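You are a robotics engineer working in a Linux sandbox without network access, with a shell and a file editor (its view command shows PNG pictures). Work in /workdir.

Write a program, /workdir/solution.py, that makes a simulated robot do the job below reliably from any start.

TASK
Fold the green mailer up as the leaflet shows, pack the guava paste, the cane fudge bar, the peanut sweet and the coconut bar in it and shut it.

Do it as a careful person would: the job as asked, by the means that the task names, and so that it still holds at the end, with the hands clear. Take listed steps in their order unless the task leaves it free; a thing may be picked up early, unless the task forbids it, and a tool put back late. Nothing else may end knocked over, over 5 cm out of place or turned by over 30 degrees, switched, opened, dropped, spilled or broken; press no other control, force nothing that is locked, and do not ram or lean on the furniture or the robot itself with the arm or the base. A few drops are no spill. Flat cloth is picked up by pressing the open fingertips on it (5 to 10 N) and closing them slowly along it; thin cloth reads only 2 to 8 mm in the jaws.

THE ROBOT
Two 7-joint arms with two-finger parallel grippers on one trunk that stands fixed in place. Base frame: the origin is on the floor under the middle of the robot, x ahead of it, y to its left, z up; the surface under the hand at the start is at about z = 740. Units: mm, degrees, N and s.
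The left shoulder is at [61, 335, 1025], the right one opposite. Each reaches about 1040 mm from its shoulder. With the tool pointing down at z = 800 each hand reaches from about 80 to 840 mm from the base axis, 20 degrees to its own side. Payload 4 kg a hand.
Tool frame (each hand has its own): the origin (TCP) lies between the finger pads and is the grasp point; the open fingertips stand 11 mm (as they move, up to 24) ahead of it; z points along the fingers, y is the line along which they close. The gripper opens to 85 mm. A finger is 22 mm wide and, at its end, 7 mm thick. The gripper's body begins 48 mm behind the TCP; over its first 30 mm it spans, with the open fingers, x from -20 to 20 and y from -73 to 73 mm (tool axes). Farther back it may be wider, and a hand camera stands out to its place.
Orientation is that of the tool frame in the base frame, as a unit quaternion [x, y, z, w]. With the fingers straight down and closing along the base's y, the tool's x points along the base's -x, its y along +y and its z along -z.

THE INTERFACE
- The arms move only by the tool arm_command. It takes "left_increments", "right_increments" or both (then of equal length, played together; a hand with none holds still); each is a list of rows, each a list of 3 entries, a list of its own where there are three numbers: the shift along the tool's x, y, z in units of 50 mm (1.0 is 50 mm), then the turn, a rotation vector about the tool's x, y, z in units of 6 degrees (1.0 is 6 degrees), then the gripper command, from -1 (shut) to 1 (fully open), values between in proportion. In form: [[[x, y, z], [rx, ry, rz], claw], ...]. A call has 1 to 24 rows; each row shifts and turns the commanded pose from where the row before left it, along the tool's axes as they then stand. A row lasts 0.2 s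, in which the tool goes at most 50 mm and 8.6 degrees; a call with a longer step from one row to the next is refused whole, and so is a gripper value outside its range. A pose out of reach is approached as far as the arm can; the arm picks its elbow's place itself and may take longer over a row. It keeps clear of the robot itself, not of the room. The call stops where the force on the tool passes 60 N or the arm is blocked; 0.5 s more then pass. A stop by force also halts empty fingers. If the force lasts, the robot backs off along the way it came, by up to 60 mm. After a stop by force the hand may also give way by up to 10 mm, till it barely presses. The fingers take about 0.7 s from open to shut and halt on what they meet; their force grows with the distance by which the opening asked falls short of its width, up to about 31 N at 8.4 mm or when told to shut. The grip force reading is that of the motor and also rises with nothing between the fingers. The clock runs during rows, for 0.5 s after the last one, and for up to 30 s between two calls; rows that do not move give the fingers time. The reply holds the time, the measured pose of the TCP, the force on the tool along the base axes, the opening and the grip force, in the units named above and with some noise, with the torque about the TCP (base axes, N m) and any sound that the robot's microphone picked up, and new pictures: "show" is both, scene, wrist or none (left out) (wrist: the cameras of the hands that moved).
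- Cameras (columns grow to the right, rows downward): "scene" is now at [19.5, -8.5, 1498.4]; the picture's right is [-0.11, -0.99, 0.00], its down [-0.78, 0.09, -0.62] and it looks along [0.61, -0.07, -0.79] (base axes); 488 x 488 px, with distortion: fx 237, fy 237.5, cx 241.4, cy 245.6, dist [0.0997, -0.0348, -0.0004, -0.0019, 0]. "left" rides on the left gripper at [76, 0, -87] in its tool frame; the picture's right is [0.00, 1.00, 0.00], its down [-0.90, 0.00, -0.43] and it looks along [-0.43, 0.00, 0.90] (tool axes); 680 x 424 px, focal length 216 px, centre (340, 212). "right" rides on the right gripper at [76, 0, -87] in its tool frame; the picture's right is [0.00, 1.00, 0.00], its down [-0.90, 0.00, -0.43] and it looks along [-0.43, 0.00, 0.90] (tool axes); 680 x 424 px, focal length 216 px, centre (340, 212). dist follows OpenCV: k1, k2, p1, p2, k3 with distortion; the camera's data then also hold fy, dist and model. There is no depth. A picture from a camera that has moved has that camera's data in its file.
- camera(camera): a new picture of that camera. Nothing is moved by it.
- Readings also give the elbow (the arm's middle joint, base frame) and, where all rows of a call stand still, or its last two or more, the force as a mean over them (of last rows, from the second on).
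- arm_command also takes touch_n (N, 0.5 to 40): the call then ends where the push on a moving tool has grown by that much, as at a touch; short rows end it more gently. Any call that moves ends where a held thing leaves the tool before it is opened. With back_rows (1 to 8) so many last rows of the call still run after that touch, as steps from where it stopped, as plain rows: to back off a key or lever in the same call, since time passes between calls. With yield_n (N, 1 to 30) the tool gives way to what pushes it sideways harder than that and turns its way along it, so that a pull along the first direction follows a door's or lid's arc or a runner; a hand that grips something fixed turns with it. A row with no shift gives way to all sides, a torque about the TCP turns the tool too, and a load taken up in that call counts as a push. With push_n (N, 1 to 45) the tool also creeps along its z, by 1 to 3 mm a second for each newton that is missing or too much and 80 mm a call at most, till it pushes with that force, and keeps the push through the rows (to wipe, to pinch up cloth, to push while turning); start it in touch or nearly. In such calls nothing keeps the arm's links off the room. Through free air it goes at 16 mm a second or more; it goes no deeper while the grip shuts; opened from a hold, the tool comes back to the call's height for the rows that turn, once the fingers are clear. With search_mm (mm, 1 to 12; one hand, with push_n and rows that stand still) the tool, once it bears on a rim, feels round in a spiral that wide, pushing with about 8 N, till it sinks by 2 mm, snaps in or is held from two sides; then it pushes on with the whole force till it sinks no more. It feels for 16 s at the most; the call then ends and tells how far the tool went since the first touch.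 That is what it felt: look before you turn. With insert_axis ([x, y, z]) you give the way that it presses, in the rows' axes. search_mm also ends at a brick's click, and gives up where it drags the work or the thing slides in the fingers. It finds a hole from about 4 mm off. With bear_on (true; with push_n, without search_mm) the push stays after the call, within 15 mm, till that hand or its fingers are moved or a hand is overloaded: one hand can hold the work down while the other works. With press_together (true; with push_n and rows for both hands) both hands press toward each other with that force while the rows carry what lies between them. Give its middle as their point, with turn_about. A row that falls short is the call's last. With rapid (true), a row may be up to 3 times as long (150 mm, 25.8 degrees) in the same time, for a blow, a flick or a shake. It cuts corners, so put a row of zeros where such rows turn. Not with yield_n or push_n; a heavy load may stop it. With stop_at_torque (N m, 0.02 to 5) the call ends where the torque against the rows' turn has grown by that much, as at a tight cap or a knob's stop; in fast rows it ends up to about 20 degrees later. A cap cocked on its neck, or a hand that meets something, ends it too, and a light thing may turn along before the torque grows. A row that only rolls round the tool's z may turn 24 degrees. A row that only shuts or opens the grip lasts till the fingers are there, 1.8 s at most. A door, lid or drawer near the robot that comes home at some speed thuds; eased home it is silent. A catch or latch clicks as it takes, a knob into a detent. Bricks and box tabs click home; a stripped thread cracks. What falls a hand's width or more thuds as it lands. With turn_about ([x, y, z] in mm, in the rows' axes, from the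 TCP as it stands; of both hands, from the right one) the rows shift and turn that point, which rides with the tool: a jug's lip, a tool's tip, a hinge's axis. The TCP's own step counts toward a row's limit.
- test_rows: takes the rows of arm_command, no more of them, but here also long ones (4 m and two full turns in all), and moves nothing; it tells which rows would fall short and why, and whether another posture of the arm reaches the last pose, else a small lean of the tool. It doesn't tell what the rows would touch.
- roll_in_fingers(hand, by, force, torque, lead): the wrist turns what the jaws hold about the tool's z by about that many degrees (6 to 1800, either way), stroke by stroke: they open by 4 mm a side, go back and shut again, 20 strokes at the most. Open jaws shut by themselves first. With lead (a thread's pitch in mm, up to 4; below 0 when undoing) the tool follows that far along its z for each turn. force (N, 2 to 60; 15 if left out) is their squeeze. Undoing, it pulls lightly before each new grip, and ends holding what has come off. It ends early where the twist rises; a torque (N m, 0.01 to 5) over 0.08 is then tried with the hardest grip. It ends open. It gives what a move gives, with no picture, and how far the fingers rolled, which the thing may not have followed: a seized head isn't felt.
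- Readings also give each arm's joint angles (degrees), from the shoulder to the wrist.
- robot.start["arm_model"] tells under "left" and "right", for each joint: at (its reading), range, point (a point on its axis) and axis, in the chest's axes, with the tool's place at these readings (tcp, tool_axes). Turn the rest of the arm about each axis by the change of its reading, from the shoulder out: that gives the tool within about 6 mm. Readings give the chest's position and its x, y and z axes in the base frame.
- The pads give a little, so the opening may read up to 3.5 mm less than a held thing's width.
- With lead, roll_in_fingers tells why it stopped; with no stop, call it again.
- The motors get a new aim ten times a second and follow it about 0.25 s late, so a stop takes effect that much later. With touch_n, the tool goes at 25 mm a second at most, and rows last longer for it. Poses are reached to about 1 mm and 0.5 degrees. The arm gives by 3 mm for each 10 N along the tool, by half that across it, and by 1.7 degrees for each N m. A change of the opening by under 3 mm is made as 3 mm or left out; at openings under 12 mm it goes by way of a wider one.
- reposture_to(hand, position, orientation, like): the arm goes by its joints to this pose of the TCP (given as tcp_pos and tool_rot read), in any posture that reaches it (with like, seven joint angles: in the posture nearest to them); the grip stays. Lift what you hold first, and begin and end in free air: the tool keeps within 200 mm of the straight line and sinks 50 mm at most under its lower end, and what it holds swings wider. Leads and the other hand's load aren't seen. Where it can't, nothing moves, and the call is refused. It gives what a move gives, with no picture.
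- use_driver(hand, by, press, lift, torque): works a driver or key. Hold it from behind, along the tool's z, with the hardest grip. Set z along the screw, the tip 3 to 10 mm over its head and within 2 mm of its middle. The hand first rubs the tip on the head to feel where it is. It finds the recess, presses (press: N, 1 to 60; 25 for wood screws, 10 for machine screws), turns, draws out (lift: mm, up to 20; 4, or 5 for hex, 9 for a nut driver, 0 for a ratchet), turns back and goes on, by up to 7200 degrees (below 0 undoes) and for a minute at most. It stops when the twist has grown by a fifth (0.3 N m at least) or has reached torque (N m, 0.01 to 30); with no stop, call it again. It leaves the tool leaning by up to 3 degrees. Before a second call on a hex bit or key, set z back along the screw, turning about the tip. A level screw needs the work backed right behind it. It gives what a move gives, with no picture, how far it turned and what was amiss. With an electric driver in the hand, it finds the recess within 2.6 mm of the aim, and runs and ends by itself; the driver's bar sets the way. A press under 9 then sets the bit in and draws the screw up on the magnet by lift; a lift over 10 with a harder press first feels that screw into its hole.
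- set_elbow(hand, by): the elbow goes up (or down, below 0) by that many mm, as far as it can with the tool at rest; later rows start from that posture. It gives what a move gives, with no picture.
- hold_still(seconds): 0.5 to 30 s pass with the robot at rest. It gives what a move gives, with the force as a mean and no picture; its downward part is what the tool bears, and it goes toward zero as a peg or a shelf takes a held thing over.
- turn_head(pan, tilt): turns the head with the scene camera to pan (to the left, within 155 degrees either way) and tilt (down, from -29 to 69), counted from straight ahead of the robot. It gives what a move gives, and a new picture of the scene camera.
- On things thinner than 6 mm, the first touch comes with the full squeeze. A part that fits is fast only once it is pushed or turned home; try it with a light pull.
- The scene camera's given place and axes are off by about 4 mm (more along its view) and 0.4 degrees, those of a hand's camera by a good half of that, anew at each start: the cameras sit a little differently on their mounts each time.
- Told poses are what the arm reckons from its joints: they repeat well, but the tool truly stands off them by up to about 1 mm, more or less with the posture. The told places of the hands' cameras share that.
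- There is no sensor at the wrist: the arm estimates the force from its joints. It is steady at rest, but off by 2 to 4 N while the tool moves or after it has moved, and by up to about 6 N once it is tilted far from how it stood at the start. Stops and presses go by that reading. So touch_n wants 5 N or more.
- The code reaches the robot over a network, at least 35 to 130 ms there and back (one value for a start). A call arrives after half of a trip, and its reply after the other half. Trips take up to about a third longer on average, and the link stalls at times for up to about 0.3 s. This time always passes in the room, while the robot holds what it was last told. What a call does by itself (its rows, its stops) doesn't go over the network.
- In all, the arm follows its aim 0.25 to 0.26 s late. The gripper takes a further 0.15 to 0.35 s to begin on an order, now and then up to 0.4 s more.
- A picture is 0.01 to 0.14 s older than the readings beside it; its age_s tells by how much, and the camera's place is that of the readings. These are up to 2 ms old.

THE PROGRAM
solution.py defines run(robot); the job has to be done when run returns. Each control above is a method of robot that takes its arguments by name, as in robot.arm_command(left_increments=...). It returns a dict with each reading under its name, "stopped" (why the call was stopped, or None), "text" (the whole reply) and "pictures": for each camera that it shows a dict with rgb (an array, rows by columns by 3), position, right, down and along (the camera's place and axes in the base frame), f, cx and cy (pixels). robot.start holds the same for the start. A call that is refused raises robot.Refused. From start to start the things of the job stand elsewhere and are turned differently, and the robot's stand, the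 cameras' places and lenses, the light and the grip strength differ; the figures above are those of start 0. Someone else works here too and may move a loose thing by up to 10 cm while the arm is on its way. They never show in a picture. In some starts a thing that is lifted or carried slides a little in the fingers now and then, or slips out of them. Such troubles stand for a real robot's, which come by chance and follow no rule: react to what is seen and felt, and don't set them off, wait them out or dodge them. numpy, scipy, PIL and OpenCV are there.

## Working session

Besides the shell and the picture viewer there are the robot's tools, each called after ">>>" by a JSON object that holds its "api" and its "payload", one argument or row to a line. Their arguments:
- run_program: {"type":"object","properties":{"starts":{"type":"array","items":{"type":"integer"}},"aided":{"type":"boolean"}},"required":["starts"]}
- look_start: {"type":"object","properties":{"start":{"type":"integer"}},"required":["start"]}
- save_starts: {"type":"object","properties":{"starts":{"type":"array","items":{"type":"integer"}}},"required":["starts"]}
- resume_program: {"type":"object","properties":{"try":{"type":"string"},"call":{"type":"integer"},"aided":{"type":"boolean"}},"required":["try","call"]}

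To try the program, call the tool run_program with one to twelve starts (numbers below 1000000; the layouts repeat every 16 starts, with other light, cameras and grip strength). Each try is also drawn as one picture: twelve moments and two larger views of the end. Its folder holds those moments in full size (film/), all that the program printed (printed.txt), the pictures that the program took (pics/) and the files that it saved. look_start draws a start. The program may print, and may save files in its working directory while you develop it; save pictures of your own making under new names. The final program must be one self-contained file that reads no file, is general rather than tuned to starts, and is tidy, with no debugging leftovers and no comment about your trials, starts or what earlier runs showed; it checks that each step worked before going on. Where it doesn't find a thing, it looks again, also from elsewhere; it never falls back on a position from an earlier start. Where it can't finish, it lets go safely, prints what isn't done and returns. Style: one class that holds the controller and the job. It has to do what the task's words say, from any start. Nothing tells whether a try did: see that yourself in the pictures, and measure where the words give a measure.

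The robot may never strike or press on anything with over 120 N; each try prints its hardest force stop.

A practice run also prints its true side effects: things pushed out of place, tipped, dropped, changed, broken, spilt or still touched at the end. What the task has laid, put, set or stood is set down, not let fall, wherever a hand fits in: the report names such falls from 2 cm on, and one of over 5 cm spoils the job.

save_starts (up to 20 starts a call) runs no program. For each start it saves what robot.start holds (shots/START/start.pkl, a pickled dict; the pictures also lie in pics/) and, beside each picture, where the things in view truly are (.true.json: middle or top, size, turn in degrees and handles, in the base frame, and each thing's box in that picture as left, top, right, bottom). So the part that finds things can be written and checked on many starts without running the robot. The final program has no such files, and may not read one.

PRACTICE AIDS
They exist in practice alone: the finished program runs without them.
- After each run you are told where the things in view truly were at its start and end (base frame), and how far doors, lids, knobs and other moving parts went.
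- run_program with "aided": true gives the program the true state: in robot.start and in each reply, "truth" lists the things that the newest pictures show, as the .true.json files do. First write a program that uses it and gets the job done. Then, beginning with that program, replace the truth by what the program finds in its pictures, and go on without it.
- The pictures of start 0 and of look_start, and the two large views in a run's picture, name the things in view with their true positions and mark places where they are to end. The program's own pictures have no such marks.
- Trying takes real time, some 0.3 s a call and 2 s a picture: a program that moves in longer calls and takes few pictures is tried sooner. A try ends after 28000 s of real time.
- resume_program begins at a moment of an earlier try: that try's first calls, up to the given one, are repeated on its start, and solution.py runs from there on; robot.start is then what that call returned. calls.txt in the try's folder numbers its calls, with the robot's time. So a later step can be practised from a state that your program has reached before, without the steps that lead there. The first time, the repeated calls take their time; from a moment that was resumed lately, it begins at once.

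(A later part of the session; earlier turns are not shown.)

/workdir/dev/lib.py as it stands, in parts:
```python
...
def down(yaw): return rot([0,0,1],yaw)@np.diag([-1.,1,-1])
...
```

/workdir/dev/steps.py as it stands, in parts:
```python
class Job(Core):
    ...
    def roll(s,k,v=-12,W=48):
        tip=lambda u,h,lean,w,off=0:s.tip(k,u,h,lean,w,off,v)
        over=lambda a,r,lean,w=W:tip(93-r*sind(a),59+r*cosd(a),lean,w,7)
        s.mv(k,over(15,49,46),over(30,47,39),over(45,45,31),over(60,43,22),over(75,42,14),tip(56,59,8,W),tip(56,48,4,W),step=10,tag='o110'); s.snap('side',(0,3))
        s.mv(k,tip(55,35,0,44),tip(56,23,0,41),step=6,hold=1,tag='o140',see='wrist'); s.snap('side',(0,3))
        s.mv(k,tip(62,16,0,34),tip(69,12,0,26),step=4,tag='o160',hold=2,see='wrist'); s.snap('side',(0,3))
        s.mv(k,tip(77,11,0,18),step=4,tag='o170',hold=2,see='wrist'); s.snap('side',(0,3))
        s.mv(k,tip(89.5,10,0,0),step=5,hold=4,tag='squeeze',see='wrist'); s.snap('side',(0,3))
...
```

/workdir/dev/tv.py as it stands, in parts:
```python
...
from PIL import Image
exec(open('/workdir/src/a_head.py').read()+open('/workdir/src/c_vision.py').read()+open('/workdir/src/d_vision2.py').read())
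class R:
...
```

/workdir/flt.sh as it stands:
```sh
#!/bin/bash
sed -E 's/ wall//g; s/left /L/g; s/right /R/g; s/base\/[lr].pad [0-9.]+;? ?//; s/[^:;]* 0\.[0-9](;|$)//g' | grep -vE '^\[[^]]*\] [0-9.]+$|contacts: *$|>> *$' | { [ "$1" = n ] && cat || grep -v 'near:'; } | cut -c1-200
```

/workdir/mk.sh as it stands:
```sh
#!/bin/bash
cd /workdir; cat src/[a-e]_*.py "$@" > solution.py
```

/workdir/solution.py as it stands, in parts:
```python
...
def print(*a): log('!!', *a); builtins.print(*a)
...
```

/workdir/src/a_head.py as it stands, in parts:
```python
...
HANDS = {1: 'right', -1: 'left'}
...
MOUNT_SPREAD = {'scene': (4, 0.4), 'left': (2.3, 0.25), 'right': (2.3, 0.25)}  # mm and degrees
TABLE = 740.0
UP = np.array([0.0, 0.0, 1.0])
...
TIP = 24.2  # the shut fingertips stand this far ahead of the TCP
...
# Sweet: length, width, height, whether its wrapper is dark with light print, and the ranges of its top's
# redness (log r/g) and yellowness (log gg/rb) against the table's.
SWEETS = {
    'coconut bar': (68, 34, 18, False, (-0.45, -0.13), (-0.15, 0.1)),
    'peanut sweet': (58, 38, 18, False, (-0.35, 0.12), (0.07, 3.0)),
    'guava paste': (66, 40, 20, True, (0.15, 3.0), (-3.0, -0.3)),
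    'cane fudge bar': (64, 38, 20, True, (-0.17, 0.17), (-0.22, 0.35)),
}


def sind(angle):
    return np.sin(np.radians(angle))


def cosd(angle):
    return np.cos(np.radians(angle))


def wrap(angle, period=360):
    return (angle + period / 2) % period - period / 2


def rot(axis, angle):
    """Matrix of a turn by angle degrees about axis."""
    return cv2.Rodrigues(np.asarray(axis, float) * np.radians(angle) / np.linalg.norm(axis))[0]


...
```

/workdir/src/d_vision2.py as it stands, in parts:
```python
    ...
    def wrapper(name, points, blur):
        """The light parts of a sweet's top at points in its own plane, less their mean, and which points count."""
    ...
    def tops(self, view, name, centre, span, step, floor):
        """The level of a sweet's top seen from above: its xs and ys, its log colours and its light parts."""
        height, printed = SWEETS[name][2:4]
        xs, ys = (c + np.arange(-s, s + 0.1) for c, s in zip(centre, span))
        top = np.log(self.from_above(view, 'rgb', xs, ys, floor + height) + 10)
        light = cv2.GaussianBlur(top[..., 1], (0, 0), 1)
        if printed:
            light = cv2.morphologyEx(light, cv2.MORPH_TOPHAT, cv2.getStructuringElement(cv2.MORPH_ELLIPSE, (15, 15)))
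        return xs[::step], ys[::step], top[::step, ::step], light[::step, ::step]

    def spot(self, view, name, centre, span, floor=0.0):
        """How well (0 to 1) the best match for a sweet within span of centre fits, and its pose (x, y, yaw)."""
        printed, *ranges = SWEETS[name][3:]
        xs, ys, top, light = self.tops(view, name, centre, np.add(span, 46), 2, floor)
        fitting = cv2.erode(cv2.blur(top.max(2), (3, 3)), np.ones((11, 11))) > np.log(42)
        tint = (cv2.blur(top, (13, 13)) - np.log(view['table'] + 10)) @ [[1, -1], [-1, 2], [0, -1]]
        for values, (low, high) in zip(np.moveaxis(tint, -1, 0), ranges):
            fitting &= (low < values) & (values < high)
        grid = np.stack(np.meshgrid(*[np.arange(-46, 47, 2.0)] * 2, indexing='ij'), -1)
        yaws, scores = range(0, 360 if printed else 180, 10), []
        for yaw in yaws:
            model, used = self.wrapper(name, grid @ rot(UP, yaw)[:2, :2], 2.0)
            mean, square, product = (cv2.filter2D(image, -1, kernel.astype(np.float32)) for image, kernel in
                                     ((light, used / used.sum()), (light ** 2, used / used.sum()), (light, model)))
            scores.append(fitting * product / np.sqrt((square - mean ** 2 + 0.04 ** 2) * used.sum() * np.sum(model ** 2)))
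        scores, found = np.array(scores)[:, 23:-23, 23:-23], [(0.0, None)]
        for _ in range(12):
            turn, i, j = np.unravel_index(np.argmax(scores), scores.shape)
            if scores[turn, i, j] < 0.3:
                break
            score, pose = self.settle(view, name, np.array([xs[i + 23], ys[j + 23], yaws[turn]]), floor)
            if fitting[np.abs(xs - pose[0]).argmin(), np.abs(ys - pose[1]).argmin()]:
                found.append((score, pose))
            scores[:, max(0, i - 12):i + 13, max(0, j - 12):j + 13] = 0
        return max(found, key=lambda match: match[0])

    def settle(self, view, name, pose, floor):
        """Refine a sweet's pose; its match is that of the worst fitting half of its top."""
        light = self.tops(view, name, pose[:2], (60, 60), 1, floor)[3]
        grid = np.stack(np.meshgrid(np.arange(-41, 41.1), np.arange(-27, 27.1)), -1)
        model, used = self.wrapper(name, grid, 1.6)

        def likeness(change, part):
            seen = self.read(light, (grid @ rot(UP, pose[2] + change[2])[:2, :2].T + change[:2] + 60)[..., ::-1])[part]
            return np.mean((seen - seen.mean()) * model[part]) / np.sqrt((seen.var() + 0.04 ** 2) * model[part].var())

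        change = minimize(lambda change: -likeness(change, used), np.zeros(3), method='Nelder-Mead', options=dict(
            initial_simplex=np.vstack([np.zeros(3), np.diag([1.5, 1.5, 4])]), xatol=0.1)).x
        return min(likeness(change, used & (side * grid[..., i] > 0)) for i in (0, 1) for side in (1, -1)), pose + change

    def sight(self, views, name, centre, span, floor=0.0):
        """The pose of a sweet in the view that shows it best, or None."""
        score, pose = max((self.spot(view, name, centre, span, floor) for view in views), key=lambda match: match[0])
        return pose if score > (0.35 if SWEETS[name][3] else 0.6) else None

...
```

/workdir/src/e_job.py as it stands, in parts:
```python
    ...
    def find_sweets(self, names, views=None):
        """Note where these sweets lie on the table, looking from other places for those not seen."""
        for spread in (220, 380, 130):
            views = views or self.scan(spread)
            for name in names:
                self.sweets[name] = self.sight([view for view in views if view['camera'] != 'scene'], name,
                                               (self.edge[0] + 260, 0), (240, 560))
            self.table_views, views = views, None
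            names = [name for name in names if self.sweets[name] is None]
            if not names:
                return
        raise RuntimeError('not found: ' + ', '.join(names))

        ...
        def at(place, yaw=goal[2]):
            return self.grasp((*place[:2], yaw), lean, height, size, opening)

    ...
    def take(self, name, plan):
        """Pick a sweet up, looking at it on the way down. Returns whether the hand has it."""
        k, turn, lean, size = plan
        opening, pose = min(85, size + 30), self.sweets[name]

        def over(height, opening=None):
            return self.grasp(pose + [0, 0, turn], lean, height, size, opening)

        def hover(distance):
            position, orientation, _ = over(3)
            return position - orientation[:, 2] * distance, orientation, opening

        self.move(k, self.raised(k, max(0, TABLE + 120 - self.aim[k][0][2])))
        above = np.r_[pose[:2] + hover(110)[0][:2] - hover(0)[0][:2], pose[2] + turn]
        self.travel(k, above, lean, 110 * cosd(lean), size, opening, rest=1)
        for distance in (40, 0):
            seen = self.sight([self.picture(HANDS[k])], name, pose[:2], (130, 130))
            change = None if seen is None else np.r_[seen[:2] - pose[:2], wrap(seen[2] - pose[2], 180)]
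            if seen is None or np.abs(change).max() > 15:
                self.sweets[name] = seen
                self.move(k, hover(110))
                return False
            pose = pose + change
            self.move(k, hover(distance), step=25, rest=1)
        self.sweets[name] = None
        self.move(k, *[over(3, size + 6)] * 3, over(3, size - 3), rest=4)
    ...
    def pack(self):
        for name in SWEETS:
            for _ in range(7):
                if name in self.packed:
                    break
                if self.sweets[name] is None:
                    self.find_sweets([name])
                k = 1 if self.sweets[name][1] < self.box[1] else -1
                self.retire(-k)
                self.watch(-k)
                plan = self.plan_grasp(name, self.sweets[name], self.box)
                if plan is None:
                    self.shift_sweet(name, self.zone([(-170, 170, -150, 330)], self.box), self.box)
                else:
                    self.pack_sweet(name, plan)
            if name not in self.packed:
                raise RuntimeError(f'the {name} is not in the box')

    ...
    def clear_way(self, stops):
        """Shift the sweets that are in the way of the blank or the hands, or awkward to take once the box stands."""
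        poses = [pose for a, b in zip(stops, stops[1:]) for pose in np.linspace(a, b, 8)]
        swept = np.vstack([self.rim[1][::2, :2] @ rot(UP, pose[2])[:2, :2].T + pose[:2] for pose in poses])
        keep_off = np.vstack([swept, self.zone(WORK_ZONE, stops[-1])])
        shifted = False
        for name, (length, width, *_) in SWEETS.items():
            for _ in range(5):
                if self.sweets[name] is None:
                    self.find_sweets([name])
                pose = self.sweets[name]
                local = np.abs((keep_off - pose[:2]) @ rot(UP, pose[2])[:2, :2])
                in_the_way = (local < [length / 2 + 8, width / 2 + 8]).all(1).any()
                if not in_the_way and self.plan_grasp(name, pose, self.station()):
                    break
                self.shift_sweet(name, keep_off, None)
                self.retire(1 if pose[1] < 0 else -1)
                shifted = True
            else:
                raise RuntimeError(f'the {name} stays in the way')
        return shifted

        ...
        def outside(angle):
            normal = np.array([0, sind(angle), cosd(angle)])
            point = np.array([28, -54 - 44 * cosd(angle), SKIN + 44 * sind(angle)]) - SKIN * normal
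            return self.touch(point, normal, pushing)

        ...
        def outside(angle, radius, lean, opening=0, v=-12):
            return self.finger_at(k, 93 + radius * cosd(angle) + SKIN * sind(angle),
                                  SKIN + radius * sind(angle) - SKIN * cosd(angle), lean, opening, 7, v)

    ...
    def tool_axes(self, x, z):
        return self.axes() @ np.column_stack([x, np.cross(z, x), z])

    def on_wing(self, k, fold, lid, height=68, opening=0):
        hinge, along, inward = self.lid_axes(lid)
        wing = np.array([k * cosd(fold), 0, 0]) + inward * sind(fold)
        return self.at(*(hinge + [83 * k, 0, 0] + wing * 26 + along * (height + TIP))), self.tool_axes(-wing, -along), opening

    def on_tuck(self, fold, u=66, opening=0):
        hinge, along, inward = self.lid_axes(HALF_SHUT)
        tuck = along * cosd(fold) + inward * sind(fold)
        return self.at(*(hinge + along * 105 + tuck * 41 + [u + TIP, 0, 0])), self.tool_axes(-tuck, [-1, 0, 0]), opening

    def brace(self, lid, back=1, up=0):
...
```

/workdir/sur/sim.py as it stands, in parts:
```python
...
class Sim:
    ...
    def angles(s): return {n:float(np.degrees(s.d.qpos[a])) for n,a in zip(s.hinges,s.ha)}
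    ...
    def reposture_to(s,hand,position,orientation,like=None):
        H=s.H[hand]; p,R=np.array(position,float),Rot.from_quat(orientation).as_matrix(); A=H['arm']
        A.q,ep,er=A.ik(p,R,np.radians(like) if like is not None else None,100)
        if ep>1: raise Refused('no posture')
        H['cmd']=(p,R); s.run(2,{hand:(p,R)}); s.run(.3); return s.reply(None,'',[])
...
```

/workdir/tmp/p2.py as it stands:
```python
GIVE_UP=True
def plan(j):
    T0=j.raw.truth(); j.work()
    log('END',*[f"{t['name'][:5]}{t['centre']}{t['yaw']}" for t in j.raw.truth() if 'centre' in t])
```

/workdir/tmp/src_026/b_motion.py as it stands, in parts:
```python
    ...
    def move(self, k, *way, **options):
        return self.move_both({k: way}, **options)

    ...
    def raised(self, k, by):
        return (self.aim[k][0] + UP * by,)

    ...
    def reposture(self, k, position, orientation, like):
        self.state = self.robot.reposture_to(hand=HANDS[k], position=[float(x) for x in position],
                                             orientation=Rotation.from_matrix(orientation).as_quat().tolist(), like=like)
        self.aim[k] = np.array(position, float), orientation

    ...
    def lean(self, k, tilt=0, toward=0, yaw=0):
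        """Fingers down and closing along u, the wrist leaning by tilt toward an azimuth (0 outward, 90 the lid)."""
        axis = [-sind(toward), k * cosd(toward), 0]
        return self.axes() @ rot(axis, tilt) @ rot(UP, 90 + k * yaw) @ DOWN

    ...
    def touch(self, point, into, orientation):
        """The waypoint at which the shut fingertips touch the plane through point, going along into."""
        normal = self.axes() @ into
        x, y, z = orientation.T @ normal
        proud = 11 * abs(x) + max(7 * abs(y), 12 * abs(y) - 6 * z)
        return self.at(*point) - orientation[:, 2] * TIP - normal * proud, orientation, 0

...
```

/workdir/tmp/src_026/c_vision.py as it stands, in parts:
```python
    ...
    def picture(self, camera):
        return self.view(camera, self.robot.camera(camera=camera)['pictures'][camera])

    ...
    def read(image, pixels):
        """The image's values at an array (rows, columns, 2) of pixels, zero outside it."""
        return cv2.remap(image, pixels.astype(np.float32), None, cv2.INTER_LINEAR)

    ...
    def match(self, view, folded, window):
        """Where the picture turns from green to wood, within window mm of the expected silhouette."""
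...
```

```bash
cd /workdir; python3 - <<'E'
s=open('src/d_vision2.py').read()
s=s.replace('''cv2.getStructuringElement(cv2.MORPH_ELLIPSE, (15, 15)))
''','''cv2.getStructuringElement(cv2.MORPH_ELLIPSE, (15, 15)))
            light *= 0.7 / (0.15 + cv2.blur(cv2.dilate(light, np.ones((15, 15))), (9, 9)))
''')
old=s[s.index("        grid = np.stack(np.meshgrid(*[np.arange(-46"):s.index("    def settle")]
new='''        for other in list(SWEETS)[list(SWEETS).index(name) + 1:]:
            if self.sweets.get(other) is not None:
                fitting &= np.hypot(xs[:, None] - self.sweets[other][0], ys - self.sweets[other][1]) > 20
        grid = np.stack(np.meshgrid(*[np.arange(-46, 47, 2.0)] * 2, indexing='ij'), -1)
        yaws, scores = np.arange(0, 360 if printed else 180, 10), []
        for yaw in yaws:
            model, used = self.wrapper(name, grid @ rot(UP, yaw)[:2, :2], 2.0)
            mean, square, product = (cv2.filter2D(image, -1, kernel.astype(np.float32)) for image, kernel in
                                     ((light, used / used.sum()), (light ** 2, used / used.sum()), (light, model)))
            spread = np.sqrt((square - mean ** 2 + 0.04 ** 2) * used.sum() * np.sum(model ** 2))
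            scores.append(fitting * product / spread)
        scores, found = np.array(scores)[:, 23:-23, 23:-23], [(0.0, None)]
        for _ in range(20):
            turn, i, j = np.unravel_index(np.argmax(scores), scores.shape)
            if scores[turn, i, j] < 0.3:
                break
            score, pose = self.settle(view, name, np.array([xs[i + 23], ys[j + 23], yaws[turn]]), floor)
            if fitting[np.abs(xs - pose[0]).argmin(), np.abs(ys - pose[1]).argmin()]:
                found.append((score, pose))
            alike = np.abs(wrap(yaws - yaws[turn])) <= (90 if printed else 180)
            scores[alike, max(0, i - 12):i + 13, max(0, j - 12):j + 13] = 0
        return max(found, key=lambda match: match[0])

'''
s=s.replace(old,new).replace("(0.35 if SWEETS[name][3] else 0.6)","(0.42 if SWEETS[name][3] else 0.6)")
open('src/d_vision2.py','w').write(s)
s=open('src/a_head.py').read()
s=s.replace('''    'guava paste': (66, 40, 20, True, (0.15, 3.0), (-3.0, -0.3)),
    'cane fudge bar': (64, 38, 20, True, (-0.17, 0.17), (-0.22, 0.35)),
''','''    'cane fudge bar': (64, 38, 20, True, (-0.17, 0.17), (-0.22, 0.35)),
    'guava paste': (66, 40, 20, True, (0.0, 3.0), (-3.0, -0.3)),
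''').replace('''against the table's.
''','''against the table's. In glare a sweet can pass for one that
# stands before it in this list.
''')
open('src/a_head.py','w').write(s)
s=open('src/e_job.py').read()
s=s.replace("            for name in names:\n                self.sweets[name] = self.sight(","            for name in reversed(names):\n                self.sweets[name] = self.sight(")
s=s.replace('''            seen = self.sight([self.picture(HANDS[k])], name, pose[:2], (130, 130))
            change =''','''            seen = glance()
            for aside in ([0, -70 * k, 0], [-70, 0, 0]):
                if seen is None:
                    self.move(k, hover(110), (hover(110)[0] + aside,), rest=1)
                    seen = glance()
                    self.move(k, hover(110))
            change =''')
s=s.replace('''        self.move(k, self.raised(k, max(0, TABLE + 120 - self.aim[k][0][2])))
        above =''','''        def glance():
            return self.sight([self.picture(HANDS[k])], name, pose[:2], (130, 130))

        self.move(k, self.raised(k, max(0, TABLE + 120 - self.aim[k][0][2])))
        above =''')
s=s.replace('''"""Pick a sweet up, looking at it on the way down. Returns whether the hand has it."""''','''"""Pick a sweet up, looking at it on the way down, in glare from beside. Returns whether the hand has it."""''')
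s=s.replace("            for _ in range(7):\n                if name in self.packed","            for _ in range(12):\n                if name in self.packed").replace("            for _ in range(5):\n                if self.sweets[name] is None","            for _ in range(12):\n                if self.sweets[name] is None")
open('src/e_job.py','w').write(s)
E
(OMP_NUM_THREADS=1 python3 tmp/t22.py 0 > tmp/r0.txt &  OMP_NUM_THREADS=1 python3 tmp/t22.py 1 > tmp/r1.txt; wait); cat tmp/r0.txt tmp/r1.txt | wc -l
for n in guava "cane "; do for k in survey sight box; do echo "== $n $k"; cat tmp/r[01].txt | grep "^$n $k" | sort -k3,3n | head -3;  cat tmp/r[01].txt | grep "^$n $k" | sort -k4,4nr | head -2; done; done;  cat tmp/r[01].txt | sort -k5,5nr | head -7
```

```text
381
== guava survey
guava survey 0.75 0.13 0.6 026_start28 0 [521. 350.  19.]  3.9s
guava survey 0.78 0.19 0.4 025_start30 0 [748. 349. 135.]  4.0s
guava survey 0.79 0.36 1.0 025_start21 0 [641. 382. 259.]  4.1s
guava survey 0.84 0.47 0.7 026_start25 0 [637. 288. 255.]  3.9s
guava survey 0.84 0.45 0.8 025_start17 0 [559. 290. 101.]  8.0s
== guava sight
guava sight 0.55 0.00 0.8 025_start30 3 [0. 0. 0.] [0] 0.2s
guava sight 0.60 0.00 2.5 025_start27 5 [0. 0. 0.] [0] 0.2s
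guava sight 0.63 0.09 0.7 026_start18 36 [525. 279.  28.] [0] 0.3s
guava sight 0.81 0.30 1.3 025_start16 2 [762. 177.  15.] [4] 0.3s
guava sight 0.84 0.28 0.7 026_start25 33 [644. 289.  74.] [3] 0.3s
== guava box
guava box 0.65 0.00 1.3 026_start29 43 [0. 0. 0.] [0] 0.1s
guava box 0.69 0.00 0.7 025_start27 40 [0. 0. 0.] [0] 0.1s
guava box 0.69 0.00 0.9 026_start22 51 [0. 0. 0.] [0] 0.1s
guava box 0.76 0.19 0.5 025_start4 33 [573.  24.  -0.] [0] 0.2s
guava box 0.80 0.18 0.8 026_start25 35 [573.  21.  -1.] [0] 0.1s
== cane  survey
cane  survey 0.79 0.32 0.4 024_start7 0 [ 611. -419.   -0.]  5.3s
cane  survey 0.79 0.34 1.0 026_start23 0 [ 618. -418.   -1.]  5.1s
cane  survey 0.79 0.38 0.5 026_start28 0 [431. 497. 180.]  5.0s
cane  survey 0.79 0.38 0.5 026_start28 0 [431. 497. 180.]  5.0s
cane  survey 0.82 0.38 2.6 024_start6 0 [431. 506.  -1.]  5.1s
== cane  sight
cane  sight 0.53 0.17 1.0 025_start21 4 [876. 173.   2.] [0] 0.4s
cane  sight 0.55 0.30 1.5 025_start21 5 [828. 182.  67.] [2] 0.4s
cane  sight 0.65 0.27 1.2 026_start22 53 [804. 189. 179.] [0] 0.4s
cane  sight 0.71 0.33 0.5 026_start25 5 [557. 319. 178.] [0] 0.4s
cane  sight 0.83 0.33 0.8 025_start30 4 [767. 236. 183.] [0] 0.4s
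== cane  box
cane  box 0.58 0.00 1.3 025_start27 45 [0. 0. 0.] [0] 0.1s
cane  box 0.67 0.00 1.4 026_start28 55 [0. 0. 0.] [0] 0.1s
cane  box 0.68 0.00 1.6 026_start18 43 [0. 0. 0.] [0] 0.1s
cane  box 0.70 0.14 0.3 025_start24 54 [572. -29.  91.] [0] 0.2s
cane  box 0.58 0.00 1.3 025_start27 45 [0. 0. 0.] [0] 0.1s
cocon sight 0.00 0.56 876.1 024_start11 3 [ 932. -283.  109.] [] 0.2s
cocon box 0.00 0.00 770.3 025_start30 24 [0. 0. 0.] [] 0.1s
cocon box 0.00 0.00 636.3 026_start29 25 [0. 0. 0.] [] 0.1s
cocon survey 0.93 0.67 4.5 025_start30 0 [ 782. -326.   13.]  3.1s
peanu survey 0.85 0.55 4.3 026_start29 0 [ 737. -234.   20.]  2.9s
peanu sight 0.83 0.11 3.9 026_start29 33 [ 863. -156.   60.] [0] 0.1s
cocon survey 0.96 0.63 3.8 026_start25 0 [867. 114.  41.]  3.1s
```

```bash
cd /workdir; ./mk.sh; awk 'length>120{print FILENAME": "FNR": "length}' src/*.py | wc -l; awk 'length>120{print FILENAME": "FNR": "$0}' src/*.py; python3 -m pyflakes solution.py 2>&1 | head; python3 - <<'E'
import re
s=open('/workdir/solution.py').read()
for n in re.findall(r'def (\w+)',s)+re.findall(r'^([A-Z_]+) =',s,re.M):
    if len(re.findall(r'\b'+n+r'\b',s))<2: print('unused',n)
E
cat sa.sh sg.sh
```

```text
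17
src/a_head.py: 31: HAND_SHAPE = [(0, 0, -100, 55), (0, 0, -170, 58), (0, 0, -245, 58), (0, 0, -320, 60), (78, 0, -98, 34), (-42, 0, -100, 28),
src/b_motion.py: 66:                                              orientation=Rotation.from_matrix(orientation).as_quat().tolist(), like=like)
src/c_vision.py: 127:         spread = np.r_[10, 10, 5, [6] * len(loose), np.ravel([np.repeat(MOUNT_SPREAD[camera], 3) for camera in cameras])]
src/c_vision.py: 128:         prior = np.r_[self.box, [self.angles[name] for name in loose], np.ravel([self.mount[camera] for camera in cameras])]
src/c_vision.py: 167:         points = np.stack(np.broadcast_arrays(x + u * cosd(yaw) - v * sind(yaw), y + u * sind(yaw) + v * cosd(yaw), z), -1)
src/d_vision2.py: 73:         return min(likeness(change, used & (side * grid[..., i] > 0)) for i in (0, 1) for side in (1, -1)), pose + change
src/d_vision2.py: 90:             step = (np.roll(redness, -3, 0) - np.roll(redness, 3, 0)) * (np.roll(wood, -16, 0) > 0.9) * np.roll(shown, 6, 0) * bare
src/d_vision2.py: 97:         near = max((np.abs(x - x0 - slope * y) < 2.5 for slope in np.arange(-0.15, 0.15, 0.01) for x0 in xs[::2]), key=np.sum)
src/e_job.py: 27:         """Find the flat mailer, which also shows how the cameras sit on their mounts, the table's edge and the sweets."""
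src/e_job.py: 398:                         1: [self.touch((150, -80, 110), -UP, self.lean(1, 10, -90)), self.touch((28, -135, 40), -UP, pushing)]})
src/e_job.py: 523:                   outside(50, 104, 40, v=-20), outside(65, 107, 45), outside(80, 109, 48), outside(90, 109, 50), step=15)
src/e_job.py: 645:         return np.array([0, 54, 59.25]), np.array([0, -sind(angle), cosd(angle)]), np.array([0, -cosd(angle), -sind(angle)])
src/e_job.py: 653:         return self.at(*(hinge + [83 * k, 0, 0] + wing * 26 + along * (height + TIP))), self.tool_axes(-wing, -along), opening
src/e_job.py: 663:         return self.at(*(hinge + [0, back, up] - inward * 11.5 + along * (TIP - 17))), self.tool_axes([1, 0, 0], -along), 0
src/e_job.py: 684:         self.move_both({k: [self.on_wing(k, folds[k], lid, 68, 40), self.on_wing(k, folds[k], lid)] for k in HANDS}, step=20, rest=4)
src/e_job.py: 687:         self.move_both({k: [self.on_wing(k, fold, lid) for fold in np.linspace(folds[k], 93, 9)[1:]] for k in HANDS}, turn=6)
src/e_job.py: 716:         """A fingertip steers the tuck flap inside the front wall as the lid comes down; then the lid is pressed home."""
python3.13: No module named pyflakes
unused __init__
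unused run
#!/bin/bash
# sa.sh starts... : surrogate runs, two at a time, with a short report
cd /workdir; export OMP_NUM_THREADS=1
echo "$@" | tr ' ' '\n' | xargs -P2 -I{} sh -c 'python3 sur/go.py {} src/[a-e]_*.py dev/aid.py ${X:-tmp/p2.py} > tmp/o{}.txt 2>&1'
for s in "$@"; do echo "--- $s: $(cat tmp/o$s.txt | tail -3 | tr '\n' ' ' | cut -c1-200) shifts: $(awk '/== step 11/{printf "| "} /\[shift_sweet/{n++; if(n%2) printf "s "}' tmp/s_start$s/log.txt) $(grep -o 'step 2.*' tmp/s_start$s/log.txt | grep -o 't=.*')"; grep -hE 'UNREACH|arms |near table|Trace' tmp/s_start$s/log.txt | sort | uniq -c | head -4;  awk '/== step (0|1|11) /{p=1} /== step (2|12) /{p=0} p' tmp/s_start$s/log.txt | ./flt.sh | grep contacts | head -4; done
#!/bin/bash
st=$1; shift; cd /workdir
python3 sur/go.py $st src/[a-e]_*.py dev/aid.py "$@"; cat tmp/s_start$st/log.txt | ./flt.sh
```

```bash
cd /workdir; python3 - <<'E'
def sub(f,*pairs):
    s=open('src/'+f).read()
    for a,b in pairs:
        assert s.count(a)==1,(f,a,s.count(a))
        s=s.replace(a,b)
    open('src/'+f,'w').write(s)
sub('a_head.py',('''(0, 0, -320, 60), (78, 0, -98, 34), (-42, 0, -100, 28),
''','''(0, 0, -320, 60),
              (78, 0, -98, 34), (-42, 0, -100, 28),
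'''))
sub('b_motion.py',('''        self.state = self.robot.reposture_to(hand=HANDS[k], position=[float(x) for x in position],
                                             orientation=Rotation.from_matrix(orientation).as_quat().tolist(), like=like)
''','''        self.state = self.robot.reposture_to(hand=HANDS[k], position=[float(x) for x in position], like=like,
                                             orientation=Rotation.from_matrix(orientation).as_quat().tolist())
'''))
sub('c_vision.py',('''        spread = np.r_[10, 10, 5, [6] * len(loose), np.ravel([np.repeat(MOUNT_SPREAD[camera], 3) for camera in cameras])]
        prior = np.r_[self.box, [self.angles[name] for name in loose], np.ravel([self.mount[camera] for camera in cameras])]
''','''        spread = np.r_[10, 10, 5, [6] * len(loose), np.repeat([MOUNT_SPREAD[camera] for camera in cameras], 3)]
        prior = np.r_[self.box, [self.angles[name] for name in loose],
                      np.ravel([self.mount[camera] for camera in cameras])]
'''),('''        points = np.stack(np.broadcast_arrays(x + u * cosd(yaw) - v * sind(yaw), y + u * sind(yaw) + v * cosd(yaw), z), -1)
''','''        x, y = x + u * cosd(yaw) - v * sind(yaw), y + u * sind(yaw) + v * cosd(yaw)
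        points = np.stack(np.broadcast_arrays(x, y, z), -1)
'''))
sub('d_vision2.py',('''        return min(likeness(change, used & (side * grid[..., i] > 0)) for i in (0, 1) for side in (1, -1)), pose + change
''','''        halves = [used & (side * grid[..., i] > 0) for i in (0, 1) for side in (1, -1)]
        return min(likeness(change, half) for half in halves), pose + change
'''),('''            step = (np.roll(redness, -3, 0) - np.roll(redness, 3, 0)) * (np.roll(wood, -16, 0) > 0.9) * np.roll(shown, 6, 0) * bare
''','''            step = np.roll(redness, -3, 0) - np.roll(redness, 3, 0)
            step *= (np.roll(wood, -16, 0) > 0.9) & np.roll(shown, 6, 0) & bare
'''),('''        near = max((np.abs(x - x0 - slope * y) < 2.5 for slope in np.arange(-0.15, 0.15, 0.01) for x0 in xs[::2]), key=np.sum)
''','''        slopes = np.arange(-0.15, 0.15, 0.01)
        near = max((np.abs(x - x0 - slope * y) < 2.5 for slope in slopes for x0 in xs[::2]), key=np.sum)
'''))
sub('e_job.py',('''"""Find the flat mailer, which also shows how the cameras sit on their mounts, the table's edge and the sweets."""''',
'''"""Find the flat mailer, which also shows how the cameras sit, then the table's edge and the sweets."""'''),
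('''self.lean(1, 10, -90)), self.touch((28, -135, 40), -UP, pushing)]})''','''self.lean(1, 10, -90)),
                            self.touch((28, -135, 40), -UP, pushing)]})'''),
('''outside(80, 109, 48), outside(90, 109, 50), step=15)''','''outside(80, 109, 48), outside(90, 109, 50),
                  step=15)'''),
('''        return np.array([0, 54, 59.25]), np.array([0, -sind(angle), cosd(angle)]), np.array([0, -cosd(angle), -sind(angle)])
''','''        return np.array([[0, 54, 59.25], [0, -sind(angle), cosd(angle)], [0, -cosd(angle), -sind(angle)]])
'''),
('''        return self.at(*(hinge + [83 * k, 0, 0] + wing * 26 + along * (height + TIP))), self.tool_axes(-wing, -along), opening
''','''        point = hinge + [83 * k, 0, 0] + wing * 26 + along * (height + TIP)
        return self.at(*point), self.tool_axes(-wing, -along), opening
'''),
('''        return self.at(*(hinge + along * 105 + tuck * 41 + [u + TIP, 0, 0])), self.tool_axes(-tuck, [-1, 0, 0]), opening
''','''        point = hinge + along * 105 + tuck * 41 + [u + TIP, 0, 0]
        return self.at(*point), self.tool_axes(-tuck, [-1, 0, 0]), opening
'''),
('''        return self.at(*(hinge + [0, back, up] - inward * 11.5 + along * (TIP - 17))), self.tool_axes([1, 0, 0], -along), 0
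''','''        point = hinge + [0, back, up] - inward * 11.5 + along * (TIP - 17)
        return self.at(*point), self.tool_axes([1, 0, 0], -along), 0
'''),
('''self.on_wing(k, folds[k], lid)] for k in HANDS}, step=20, rest=4)''','''self.on_wing(k, folds[k], lid)] for k in HANDS},
                       step=20, rest=4)'''),
('''np.linspace(folds[k], 93, 9)[1:]] for k in HANDS}, turn=6)''','''np.linspace(folds[k], 93, 9)[1:]] for k in HANDS},
                       turn=6)'''),
('''"""A fingertip steers the tuck flap inside the front wall as the lid comes down; then the lid is pressed home."""''','''"""Steer the tuck flap inside the front wall as the lid comes down, then press the lid home."""'''))
E
awk 'length>120{print FILENAME": "FNR": "$0}' src/*.py; cat tmp/p2.py; time ./sa.sh 3 10; grep -c . tmp/s_start3/log.txt; tail -3 tmp/s_start3/log.txt
```

```text
GIVE_UP=True
def plan(j):
    T0=j.raw.truth(); j.work()
    log('END',*[f"{t['name'][:5]}{t['centre']}{t['yaw']}" for t in j.raw.truth() if 'centre' in t])
--- 3: The mailer is folded, packed and shut. real 118  shifts: s s s |  t=93.7
--- 10: The mailer is folded, packed and shut. real 110  shifts: s |  t=51.1
439
[shut:1318] 482.6
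!! The mailer is folded, packed and shut.
END green[592.8, 1.2, 741.2]-88.1 guava[576.6, -14.2, 770.5]-177.7 cane [574.1, 31.5, 770.5]-177.2 peanu[573.9, -27.4, 751.5]-2.7 cocon[577.6, 22.5, 751.5]-5.2
real	1m58.951s
user	3m42.167s
sys	0m4.677s
```

```bash
cd /workdir; awk '/== step 11/{p=1} /== step 12/{p=0} p' tmp/s_start3/log.txt | ./flt.sh | tail -30; tail -1 tmp/s_start10/log.txt
```

```text
[take:717] 362.2 L w=65.8/-9N
[take:719] 364.1 L w=38.1/11N
[take:720] 365.2 L w=38.1/11N
[pack_sweet:774] 369.9 L w=38.1/11N
  look pack_sweet#22 587.9,-1.0,-89.9 err -2.2,-0.5,0.3 gw 0.93,0.034
[pack_sweet:777] 371.0 L w=38.1/11N
[pack_sweet:777] 371.7 L w=38.1/11N
[pack_sweet:777] 372.8 L w=38.1/11N
[pack_sweet:778] 373.5 L w=38.1/11N
[pack_sweet:778] 374.4 L w=38.1/11N
[release:727] 375.5 L w=42.4/-8N
[release:728] 376.8 L w=42.4/-8N
[pack_sweet:781] 378.3 L w=42.4/-8N
  look pack#23 587.9,-1.0,-89.9 err -2.2,-0.5,0.3 gw 0.90,0.072
[take:701] 382.1 L w=42.4/-8N
[take:703] 388.3 L w=67.9/-9N
[take:717] 389.4 L w=67.9/-9N
[take:717] 390.3 L w=67.9/-9N
[take:719] 392.2 L w=40.0/11N
[take:720] 393.3 L w=40.0/11N
[pack_sweet:774] 399.3 L w=40.0/11N
  look pack_sweet#24 587.8,-1.0,-89.9 err -2.3,-0.5,0.3 gw 0.90,0.072
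[pack_sweet:777] 400.4 L w=40.0/11N
[pack_sweet:777] 401.1 L w=40.0/11N
[pack_sweet:777] 402.6 L w=40.0/11N
[pack_sweet:778] 403.3 L w=40.0/11N
[pack_sweet:778] 404.2 L w=40.0/11N
[release:727] 405.3 L w=44.4/-8N
[release:728] 406.6 L w=44.4/-8N
[pack_sweet:781] 408.3 L w=44.4/-8N
END green[594.3, 1.7, 741.2]-88.0 guava[583.8, -13.0, 770.5]148.8 cane [580.3, 34.8, 770.5]148.9 peanu[577.7, -24.8, 751.5]169.1 cocon[579.8, 25.9, 751.5]140.6
```

```bash
cd /workdir; ls -la tmp/s_start*/log.txt | head -20; tail -qn1 tmp/s_start{0,1,2,5,6}/log.txt; grep -n "sweet\|def " sur/*.py | head -60
```

```text
-rw-r--r-- 1 agent agent 19197 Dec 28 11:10 tmp/s_start0/log.txt
-rw-r--r-- 1 agent agent 14460 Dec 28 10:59 tmp/s_start1/log.txt
-rw-r--r-- 1 agent agent 18834 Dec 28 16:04 tmp/s_start10/log.txt
-rw-r--r-- 1 agent agent  2239 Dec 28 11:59 tmp/s_start11/log.txt
-rw-r--r-- 1 agent agent 19611 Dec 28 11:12 tmp/s_start12/log.txt
-rw-r--r-- 1 agent agent 16442 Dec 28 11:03 tmp/s_start13/log.txt
-rw-r--r-- 1 agent agent 18306 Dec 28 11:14 tmp/s_start14/log.txt
-rw-r--r-- 1 agent agent 16612 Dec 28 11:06 tmp/s_start15/log.txt
-rw-r--r-- 1 agent agent 16913 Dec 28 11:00 tmp/s_start2/log.txt
-rw-r--r-- 1 agent agent 19589 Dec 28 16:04 tmp/s_start3/log.txt
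-rw-r--r-- 1 agent agent 13934 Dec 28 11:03 tmp/s_start4/log.txt
-rw-r--r-- 1 agent agent 20181 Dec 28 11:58 tmp/s_start5/log.txt
-rw-r--r-- 1 agent agent 20477 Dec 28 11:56 tmp/s_start6/log.txt
-rw-r--r-- 1 agent agent 18481 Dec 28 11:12 tmp/s_start7/log.txt
-rw-r--r-- 1 agent agent 20573 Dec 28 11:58 tmp/s_start8/log.txt
-rw-r--r-- 1 agent agent 18575 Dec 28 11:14 tmp/s_start9/log.txt
END green[592.6, 1.3, 741.2]-87.4 guava[577.7, 40.3, 770.5]137.0 cane [579.7, -16.0, 770.5]-43.7 peanu[576.7, -14.7, 751.5]136.5 cocon[576.8, 34.8, 751.5]137.1
   TRUE green[587.1, -0.7, 741.3]-90.0 guava[593.5, 33.4, 770.6]-6.0 cane [589.0, -27.0, 770.5]-3.2 peanu[587.5, -27.0, 751.6]-3.8 cocon[590.6, 32.0, 751.6]-3.8 front=85 back=89 lid=1 tuck=0 Rfroear=89 Rbacear=89 Rout=90 Rtop=90 Rinn=90 Rwin=2 Lfroear=89 Lbacear=89 Lout=90 Ltop=90 Linn=90 Lwin=2 green[587.1, -0.7, 741.3]-90.0
END green[593.2, 0.9, 741.2]-87.9 guava[579.6, 41.0, 770.5]-15.7 cane [580.1, -0.5, 770.5]165.0 peanu[577.7, -17.9, 751.5]161.3 cocon[580.0, 27.5, 751.5]-25.3
END green[592.5, 1.3, 741.2]-88.1 guava[578.2, 40.1, 770.5]163.8 cane [578.2, -1.7, 770.5]164.8 peanu[574.2, -18.2, 751.5]-18.2 cocon[577.0, 26.3, 751.5]153.5
END green[592.8, 0.7, 741.2]-88.1 guava[578.6, 37.6, 770.5]-11.3 cane [578.4, -3.1, 770.5]169.7 peanu[575.9, -22.0, 751.5]-11.1 cocon[579.7, 23.9, 751.5]-25.5
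sur/kin.py:3:def rod(a,t):
sur/kin.py:5:def rotvec(R):
sur/kin.py:10:    def __init__(s,start,h):
sur/kin.py:15:    def fk(s,q):
sur/kin.py:20:    def ik(s,p,R,q=None,it=30):
sur/kin.py:34:    def caps(s,q=None):
sur/kin.py:37:def segdist(a,b,c,d):
sur/sim.py:1:"""Local stand-in for the robot: floating compliant hands, a creased blank, sweets."""
sur/sim.py:7:def f(v,k=1e-3): return ' '.join(f'{x*k:.6f}' for x in np.ravel(v))
sur/sim.py:8:def mir(P,su=1,sv=1): return [(u*su,v*sv) for u,v in P]
sur/sim.py:9:def rect(a,b,c,d): return [(a,c),(b,c),(b,d),(a,d)]
sur/sim.py:26:SWEETS={'guava paste':((66,40,20),'.75 .15 .15'),'cane fudge bar':((64,38,20),'.5 .3 .15'),'peanut sweet':((58,38,18),'.9 .75 .1'),'coconut bar':((68,34,18),'.95 .95 .95')}
sur/sim.py:30:    def __init__(s,start=10,pose=None,My=.25,ey=14.3,muT=.45,muC=.4,sweets=None,edge=None,law=None):
sur/sim.py:38:        def mesh(V): s.meshes.append(f'<mesh name="m{len(s.meshes)}" vertex="{f(V)}"/>'); return f'm{len(s.meshes)-1}'
sur/sim.py:39:        def prism(P,x0,x1): return mesh([(x,y,z) for x in(x0,x1) for y,z in P])
sur/sim.py:40:        def part(n):
sur/sim.py:55:            t=T.get(n,{'centre':[600,[350,420,-400,-470][i]],'yaw':0}); c=(sweets or {}).get(n,(*t['centre'][:2],t['yaw']))
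sur/sim.py:92:    def save(s,fn): pickle.dump((s.d.qpos.copy(),s.m.qpos_spring.copy(),{h:(H['cmd'],H['aim'],H['g'],H['ga'],H['arm'].q) for h,H in s.H.items()},s.latched,s.d.time,s.qm),open(fn,'wb'))
sur/sim.py:93:    def load(s,fn):
sur/sim.py:97:    def set(s,**a):
sur/sim.py:101:    def pose(s,h):
sur/sim.py:103:    def run(s,T,goal=None):
sur/sim.py:126:    def contacts(s):
sur/sim.py:137:    def angles(s): return {n:float(np.degrees(s.d.qpos[a])) for n,a in zip(s.hinges,s.ha)}
sur/sim.py:138:    def truth(s):
sur/sim.py:144:    def cam(s,c):
sur/sim.py:150:    def reply(s,stopped,text,cams):
sur/sim.py:165:    def camera(s,camera): return s.reply(None,'',[camera])
sur/sim.py:166:    def hold_still(s,seconds): s.run(seconds); return s.reply(None,'',[])
sur/sim.py:167:    def reposture_to(s,hand,position,orientation,like=None):
sur/sim.py:172:    def turn_head(s,pan,tilt): s.head=[pan,tilt]; return s.reply(None,'',['scene'])
sur/sim.py:173:    def arm_command(s,left_increments=None,right_increments=None,show=None,touch_n=None,**kw):
sur/sim.py:204:    def clear(s):
sur/sim.py:211:    def handgap(s):
sur/sim.py:219:    def geomfaces(s):
sur/sim.py:229:    def render(s,C,edges=True,skip=()):
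sur/sim.py:250:    def view(s,az,el,at=None,span=420,size=(400,330)):
sur/sim.py:255:    def snap(s,tag='',views=None,**k):
sur/sim.py:259:    def sheet(s,fn,cols=4):
```

```bash
cd /workdir; rm -rf tmp/src_030; cp -r src tmp/src_030; ./mk.sh dev/aid.py; python3 -c "import ast;ast.parse(open('solution.py').read())"
```

```text
(no output)
```

>>> {"api": "run_program", "payload": {
  "starts": [90,32,33,34,35,36,37,38,39,40,41,43],
  "aided": true
}}

```text
start 90: the program ran to its end; ended at 731 s after 421 calls; force stops 0; side effects: none; picture: runs/030_start90/film.png
truly, at the start (base frame, mm): green mailer middle [569.0, -45.0, 741.0], turned -87.0 degrees; guava paste middle [524.0, 336.0, 750.0], turned -89.0 degrees; green mailer inside top [573.0, -44.0, 743.0], turned -87.0 degrees; cane fudge bar middle [772.0, 323.0, 750.0], turned -90.0 degrees; peanut sweet middle [505.0, -361.0, 749.0], turned 149.0 degrees; coconut bar middle [772.0, -266.0, 749.0], turned 136.0 degrees; green mailer left inner wall middle [559.0, 142.0, 741.0], turned to 0.0 degrees (shut 90.0, open 0.0); green mailer left wall top middle [561.0, 110.0, 741.0], turned to 0.0 degrees (shut 90.0, open 0.0); green mailer right front ear middle [494.0, -163.0, 741.0], turned to -0.0 degrees (shut 90.0, open 0.0); green mailer left outer wall middle [563.0, 78.0, 741.0], turned to -0.0 degrees (shut 90.0, open 0.0); green mailer left front ear middle [482.0, 64.0, 741.0], turned to -0.0 degrees (shut 90.0, open 0.0); green mailer front wall middle [487.0, -49.0, 741.0], turned to 0.0 degrees (shut 90.0, open 0.0); green mailer right outer wall middle [576.0, -167.0, 741.0], turned to -0.0 degrees (shut 90.0, open 0.0); green mailer left back ear middle [645.0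, 73.0, 741.0], turned to 0.0 degrees (shut 90.0, open 0.0); green mailer right wall top middle [578.0, -199.0, 741.0], turned to 0.0 degrees (shut 90.0, open 0.0); green mailer right inner wall middle [580.0, -231.0, 741.0], turned to 0.0 degrees (shut 90.0, open 0.0)
truly, at the end (base frame, mm): green mailer right wall top middle [597.0, -90.0, 799.0], turned to 93.8 degrees (shut 90.0, open 0.0); green mailer left wall top middle [592.0, 90.0, 799.0], turned to 92.9 degrees (shut 90.0, open 0.0); green mailer right outer wall middle [597.0, -94.0, 771.0], turned to 89.5 degrees (shut 90.0, open 0.0); green mailer left outer wall middle [592.0, 93.0, 771.0], turned to 89.5 degrees (shut 90.0, open 0.0); green mailer right lid wing middle [597.0, -82.0, 776.0], turned to 88.9 degrees (shut 90.0, open 0.0); green mailer left lid wing middle [593.0, 82.0, 776.0], turned to 88.9 degrees (shut 90.0, open 0.0); green mailer right inner wall middle [597.0, -86.0, 771.0], turned to 85.5 degrees (shut 90.0, open 0.0); green mailer left inner wall middle [592.0, 86.0, 771.0], turned to 86.4 degrees (shut 90.0, open 0.0); green mailer lid middle [595.0, 0.0, 797.0], turned to 91.4 degrees (shut 90.0, open 0.0); green mailer back wall middle [648.0, 1.0, 771.0], turned to 91.1 degrees (shut 90.0, open 0.0); green mailer tuck flap middle [543.0, -1.0, 769.0], turned to 88.1 degrees (shut 90.0, open 0.0); green mailer front wall middle [540.0, -2.0, 770.0], turned to 89.3 degrees (shut 90.0, open 0.0); leaflet middle [956.0, 18.0, 873.0], turned -90.0 degrees
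truly, parts that move: green mailer left inner wall turns from 90 (shut) to 0 (open) degrees: 0 at the start, 0 to 108.1 on the way, 86.4 at the end; green mailer left wall top turns from 90 (shut) to 0 (open) degrees: 0 at the start, 0 to 96.9 on the way, 92.9 at the end; green mailer right front ear turns from 90 (shut) to 0 (open) degrees: -0 at the start, -25.7 to 171.9 on the way, 89.5 at the end; green mailer left outer wall turns from 90 (shut) to 0 (open) degrees: -0 at the start, -0 to 90.5 on the way, 89.5 at the end; green mailer left front ear turns from 90 (shut) to 0 (open) degrees: -0 at the start, -25.7 to 171.3 on the way, 89.5 at the end; green mailer front wall turns from 90 (shut) to 0 (open) degrees: 0 at the start, -2.6 to 145.5 on the way, 89.3 at the end; green mailer right outer wall turns from 90 (shut) to 0 (open) degrees: -0 at the start, -0 to 90.4 on the way, 89.5 at the end; green mailer left back ear turns from 90 (shut) to 0 (open) degrees: 0 at the start, -27.3 to 170.5 on the way, 89.5 at the end
The mailer is folded, packed and shut.

start 32: the program ran to its end; ended at 700 s after 425 calls; force stops 0; side effects: none; picture: runs/030_start32/film.png
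truly, at the start (base frame, mm): green mailer middle [631.0, -127.0, 741.0], turned 7.0 degrees; guava paste middle [753.0, 183.0, 750.0], turned -165.0 degrees; green mailer inside top [630.0, -123.0, 743.0], turned 7.0 degrees; cane fudge bar middle [512.0, 288.0, 750.0], turned -14.0 degrees; peanut sweet middle [563.0, -464.0, 749.0], turned 140.0 degrees; coconut bar middle [684.0, -409.0, 749.0], turned 142.0 degrees; green mailer left lid wing middle [507.0, 23.0, 741.0], turned to 0.0 degrees (shut 90.0, open 0.0); green mailer left back ear middle [508.0, -61.0, 741.0], turned to 0.0 degrees (shut 90.0, open 0.0); green mailer tuck flap middle [599.0, 113.0, 741.0], turned to -0.0 degrees (shut 90.0, open 0.0); green mailer lid middle [610.0, 36.0, 741.0], turned to -0.0 degrees (shut 90.0, open 0.0); green mailer back wall middle [620.0, -45.0, 741.0], turned to -0.0 degrees (shut 90.0, open 0.0); green mailer left wall top middle [477.0, -147.0, 741.0], turned to 0.0 degrees (shut 90.0, open 0.0); green mailer left outer wall middle [510.0, -143.0, 741.0], turned to -0.0 degrees (shut 90.0, open 0.0); green mailer left inner wall middle [446.0, -151.0, 741.0], turned to 0.0 degrees (shut 90.0, open 0.0); green mailer left front ear middle [529.0, -223.0, 741.0], turned to -0.0 degrees (shut 90.0, open 0.0); green mailer right lid wing middle [712.0, 50.0, 741.0], turned to 0.0 degrees (shut 90.0, open 0.0)
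truly, at the end (base frame, mm): green mailer left wall top middle [591.0, 92.0, 799.0], turned to 91.7 degrees (shut 90.0, open 0.0); green mailer right wall top middle [599.0, -89.0, 800.0], turned to 89.7 degrees (shut 90.0, open 0.0); green mailer left outer wall middle [591.0, 95.0, 771.0], turned to 89.5 degrees (shut 90.0, open 0.0); green mailer right outer wall middle [599.0, -92.0, 771.0], turned to 89.5 degrees (shut 90.0, open 0.0); green mailer left lid wing middle [592.0, 84.0, 776.0], turned to 88.9 degrees (shut 90.0, open 0.0); green mailer right lid wing middle [600.0, -81.0, 776.0], turned to 88.9 degrees (shut 90.0, open 0.0); green mailer left inner wall middle [591.0, 88.0, 771.0], turned to 87.6 degrees (shut 90.0, open 0.0); green mailer right inner wall middle [599.0, -85.0, 771.0], turned to 89.6 degrees (shut 90.0, open 0.0); green mailer lid middle [596.0, 1.0, 797.0], turned to 91.5 degrees (shut 90.0, open 0.0); green mailer back wall middle [648.0, 4.0, 771.0], turned to 91.0 degrees (shut 90.0, open 0.0); green mailer tuck flap middle [544.0, -1.0, 769.0], turned to 88.0 degrees (shut 90.0, open 0.0); green mailer front wall middle [541.0, -1.0, 770.0], turned to 89.3 degrees (shut 90.0, open 0.0); leaflet middle [959.0, -110.0, 873.0], turned -90.0 degrees
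truly, parts that move: green mailer left lid wing turns from 90 (shut) to 0 (open) degrees: 0 at the start, -0.5 to 92.2 on the way, 88.9 at the end; green mailer left back ear turns from 90 (shut) to 0 (open) degrees: 0 at the start, -27.8 to 169.5 on the way, 89.5 at the end; green mailer tuck flap turns from 90 (shut) to 0 (open) degrees: -0 at the start, -0 to 112.9 on the way, 88 at the end; green mailer lid turns from 90 (shut) to 0 (open) degrees: -0 at the start, -10.4 to 91.5 on the way, 91.5 at the end; green mailer back wall turns from 90 (shut) to 0 (open) degrees: -0 at the start, -0.3 to 146.3 on the way, 91 at the end; green mailer left wall top turns from 90 (shut) to 0 (open) degrees: 0 at the start, 0 to 97.8 on the way, 91.7 at the end; green mailer left outer wall turns from 90 (shut) to 0 (open) degrees: -0 at the start, -0 to 90.5 on the way, 89.5 at the end; green mailer left inner wall turns from 90 (shut) to 0 (open) degrees: 0 at the start, 0 to 108.3 on the way, 87.6 at the end
The mailer is folded, packed and shut.

start 33: the program ran to its end; ended at 722 s after 407 calls; force stops 0; side effects: none; picture: runs/030_start33/film.png
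truly, at the start (base frame, mm): green mailer middle [523.0, 14.0, 741.0], turned -86.0 degrees; guava paste middle [560.0, 278.0, 750.0], turned 100.0 degrees; green mailer inside top [527.0, 14.0, 743.0], turned -86.0 degrees; cane fudge bar middle [724.0, 351.0, 750.0], turned 107.0 degrees; peanut sweet middle [515.0, -383.0, 749.0], turned 11.0 degrees; coconut bar middle [612.0, -312.0, 749.0], turned -70.0 degrees; green mailer right inner wall middle [537.0, -172.0, 741.0], turned to 0.0 degrees (shut 90.0, open 0.0); green mailer right wall top middle [535.0, -141.0, 741.0], turned to 0.0 degrees (shut 90.0, open 0.0); green mailer right outer wall middle [532.0, -108.0, 741.0], turned to -0.0 degrees (shut 90.0, open 0.0); green mailer right front ear middle [450.0, -106.0, 741.0], turned to -0.0 degrees (shut 90.0, open 0.0); green mailer right back ear middle [613.0, -93.0, 741.0], turned to 0.0 degrees (shut 90.0, open 0.0); green mailer left front ear middle [433.0, 121.0, 741.0], turned to -0.0 degrees (shut 90.0, open 0.0); green mailer left outer wall middle [514.0, 136.0, 741.0], turned to -0.0 degrees (shut 90.0, open 0.0); green mailer left wall top middle [511.0, 168.0, 741.0], turned to 0.0 degrees (shut 90.0, open 0.0); green mailer left inner wall middle [509.0, 200.0, 741.0], turned to 0.0 degrees (shut 90.0, open 0.0); green mailer front wall middle [440.0, 8.0, 741.0], turned to 0.0 degrees (shut 90.0, open 0.0)
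truly, at the end (base frame, mm): green mailer right wall top middle [599.0, -89.0, 800.0], turned to 89.8 degrees (shut 90.0, open 0.0); green mailer left wall top middle [594.0, 91.0, 800.0], turned to 86.2 degrees (shut 90.0, open 0.0); green mailer right outer wall middle [599.0, -93.0, 771.0], turned to 89.5 degrees (shut 90.0, open 0.0); green mailer left outer wall middle [594.0, 94.0, 771.0], turned to 89.5 degrees (shut 90.0, open 0.0); green mailer right lid wing middle [600.0, -82.0, 776.0], turned to 88.9 degrees (shut 90.0, open 0.0); green mailer left lid wing middle [595.0, 83.0, 776.0], turned to 88.9 degrees (shut 90.0, open 0.0); green mailer left inner wall middle [594.0, 87.0, 771.0], turned to 93.1 degrees (shut 90.0, open 0.0); green mailer right inner wall middle [599.0, -86.0, 771.0], turned to 89.5 degrees (shut 90.0, open 0.0); green mailer lid middle [597.0, 1.0, 797.0], turned to 91.5 degrees (shut 90.0, open 0.0); green mailer back wall middle [650.0, 2.0, 771.0], turned to 91.0 degrees (shut 90.0, open 0.0); green mailer tuck flap middle [545.0, -1.0, 769.0], turned to 88.0 degrees (shut 90.0, open 0.0); green mailer front wall middle [542.0, -1.0, 770.0], turned to 89.3 degrees (shut 90.0, open 0.0); leaflet middle [947.0, -15.0, 873.0], turned -96.0 degrees
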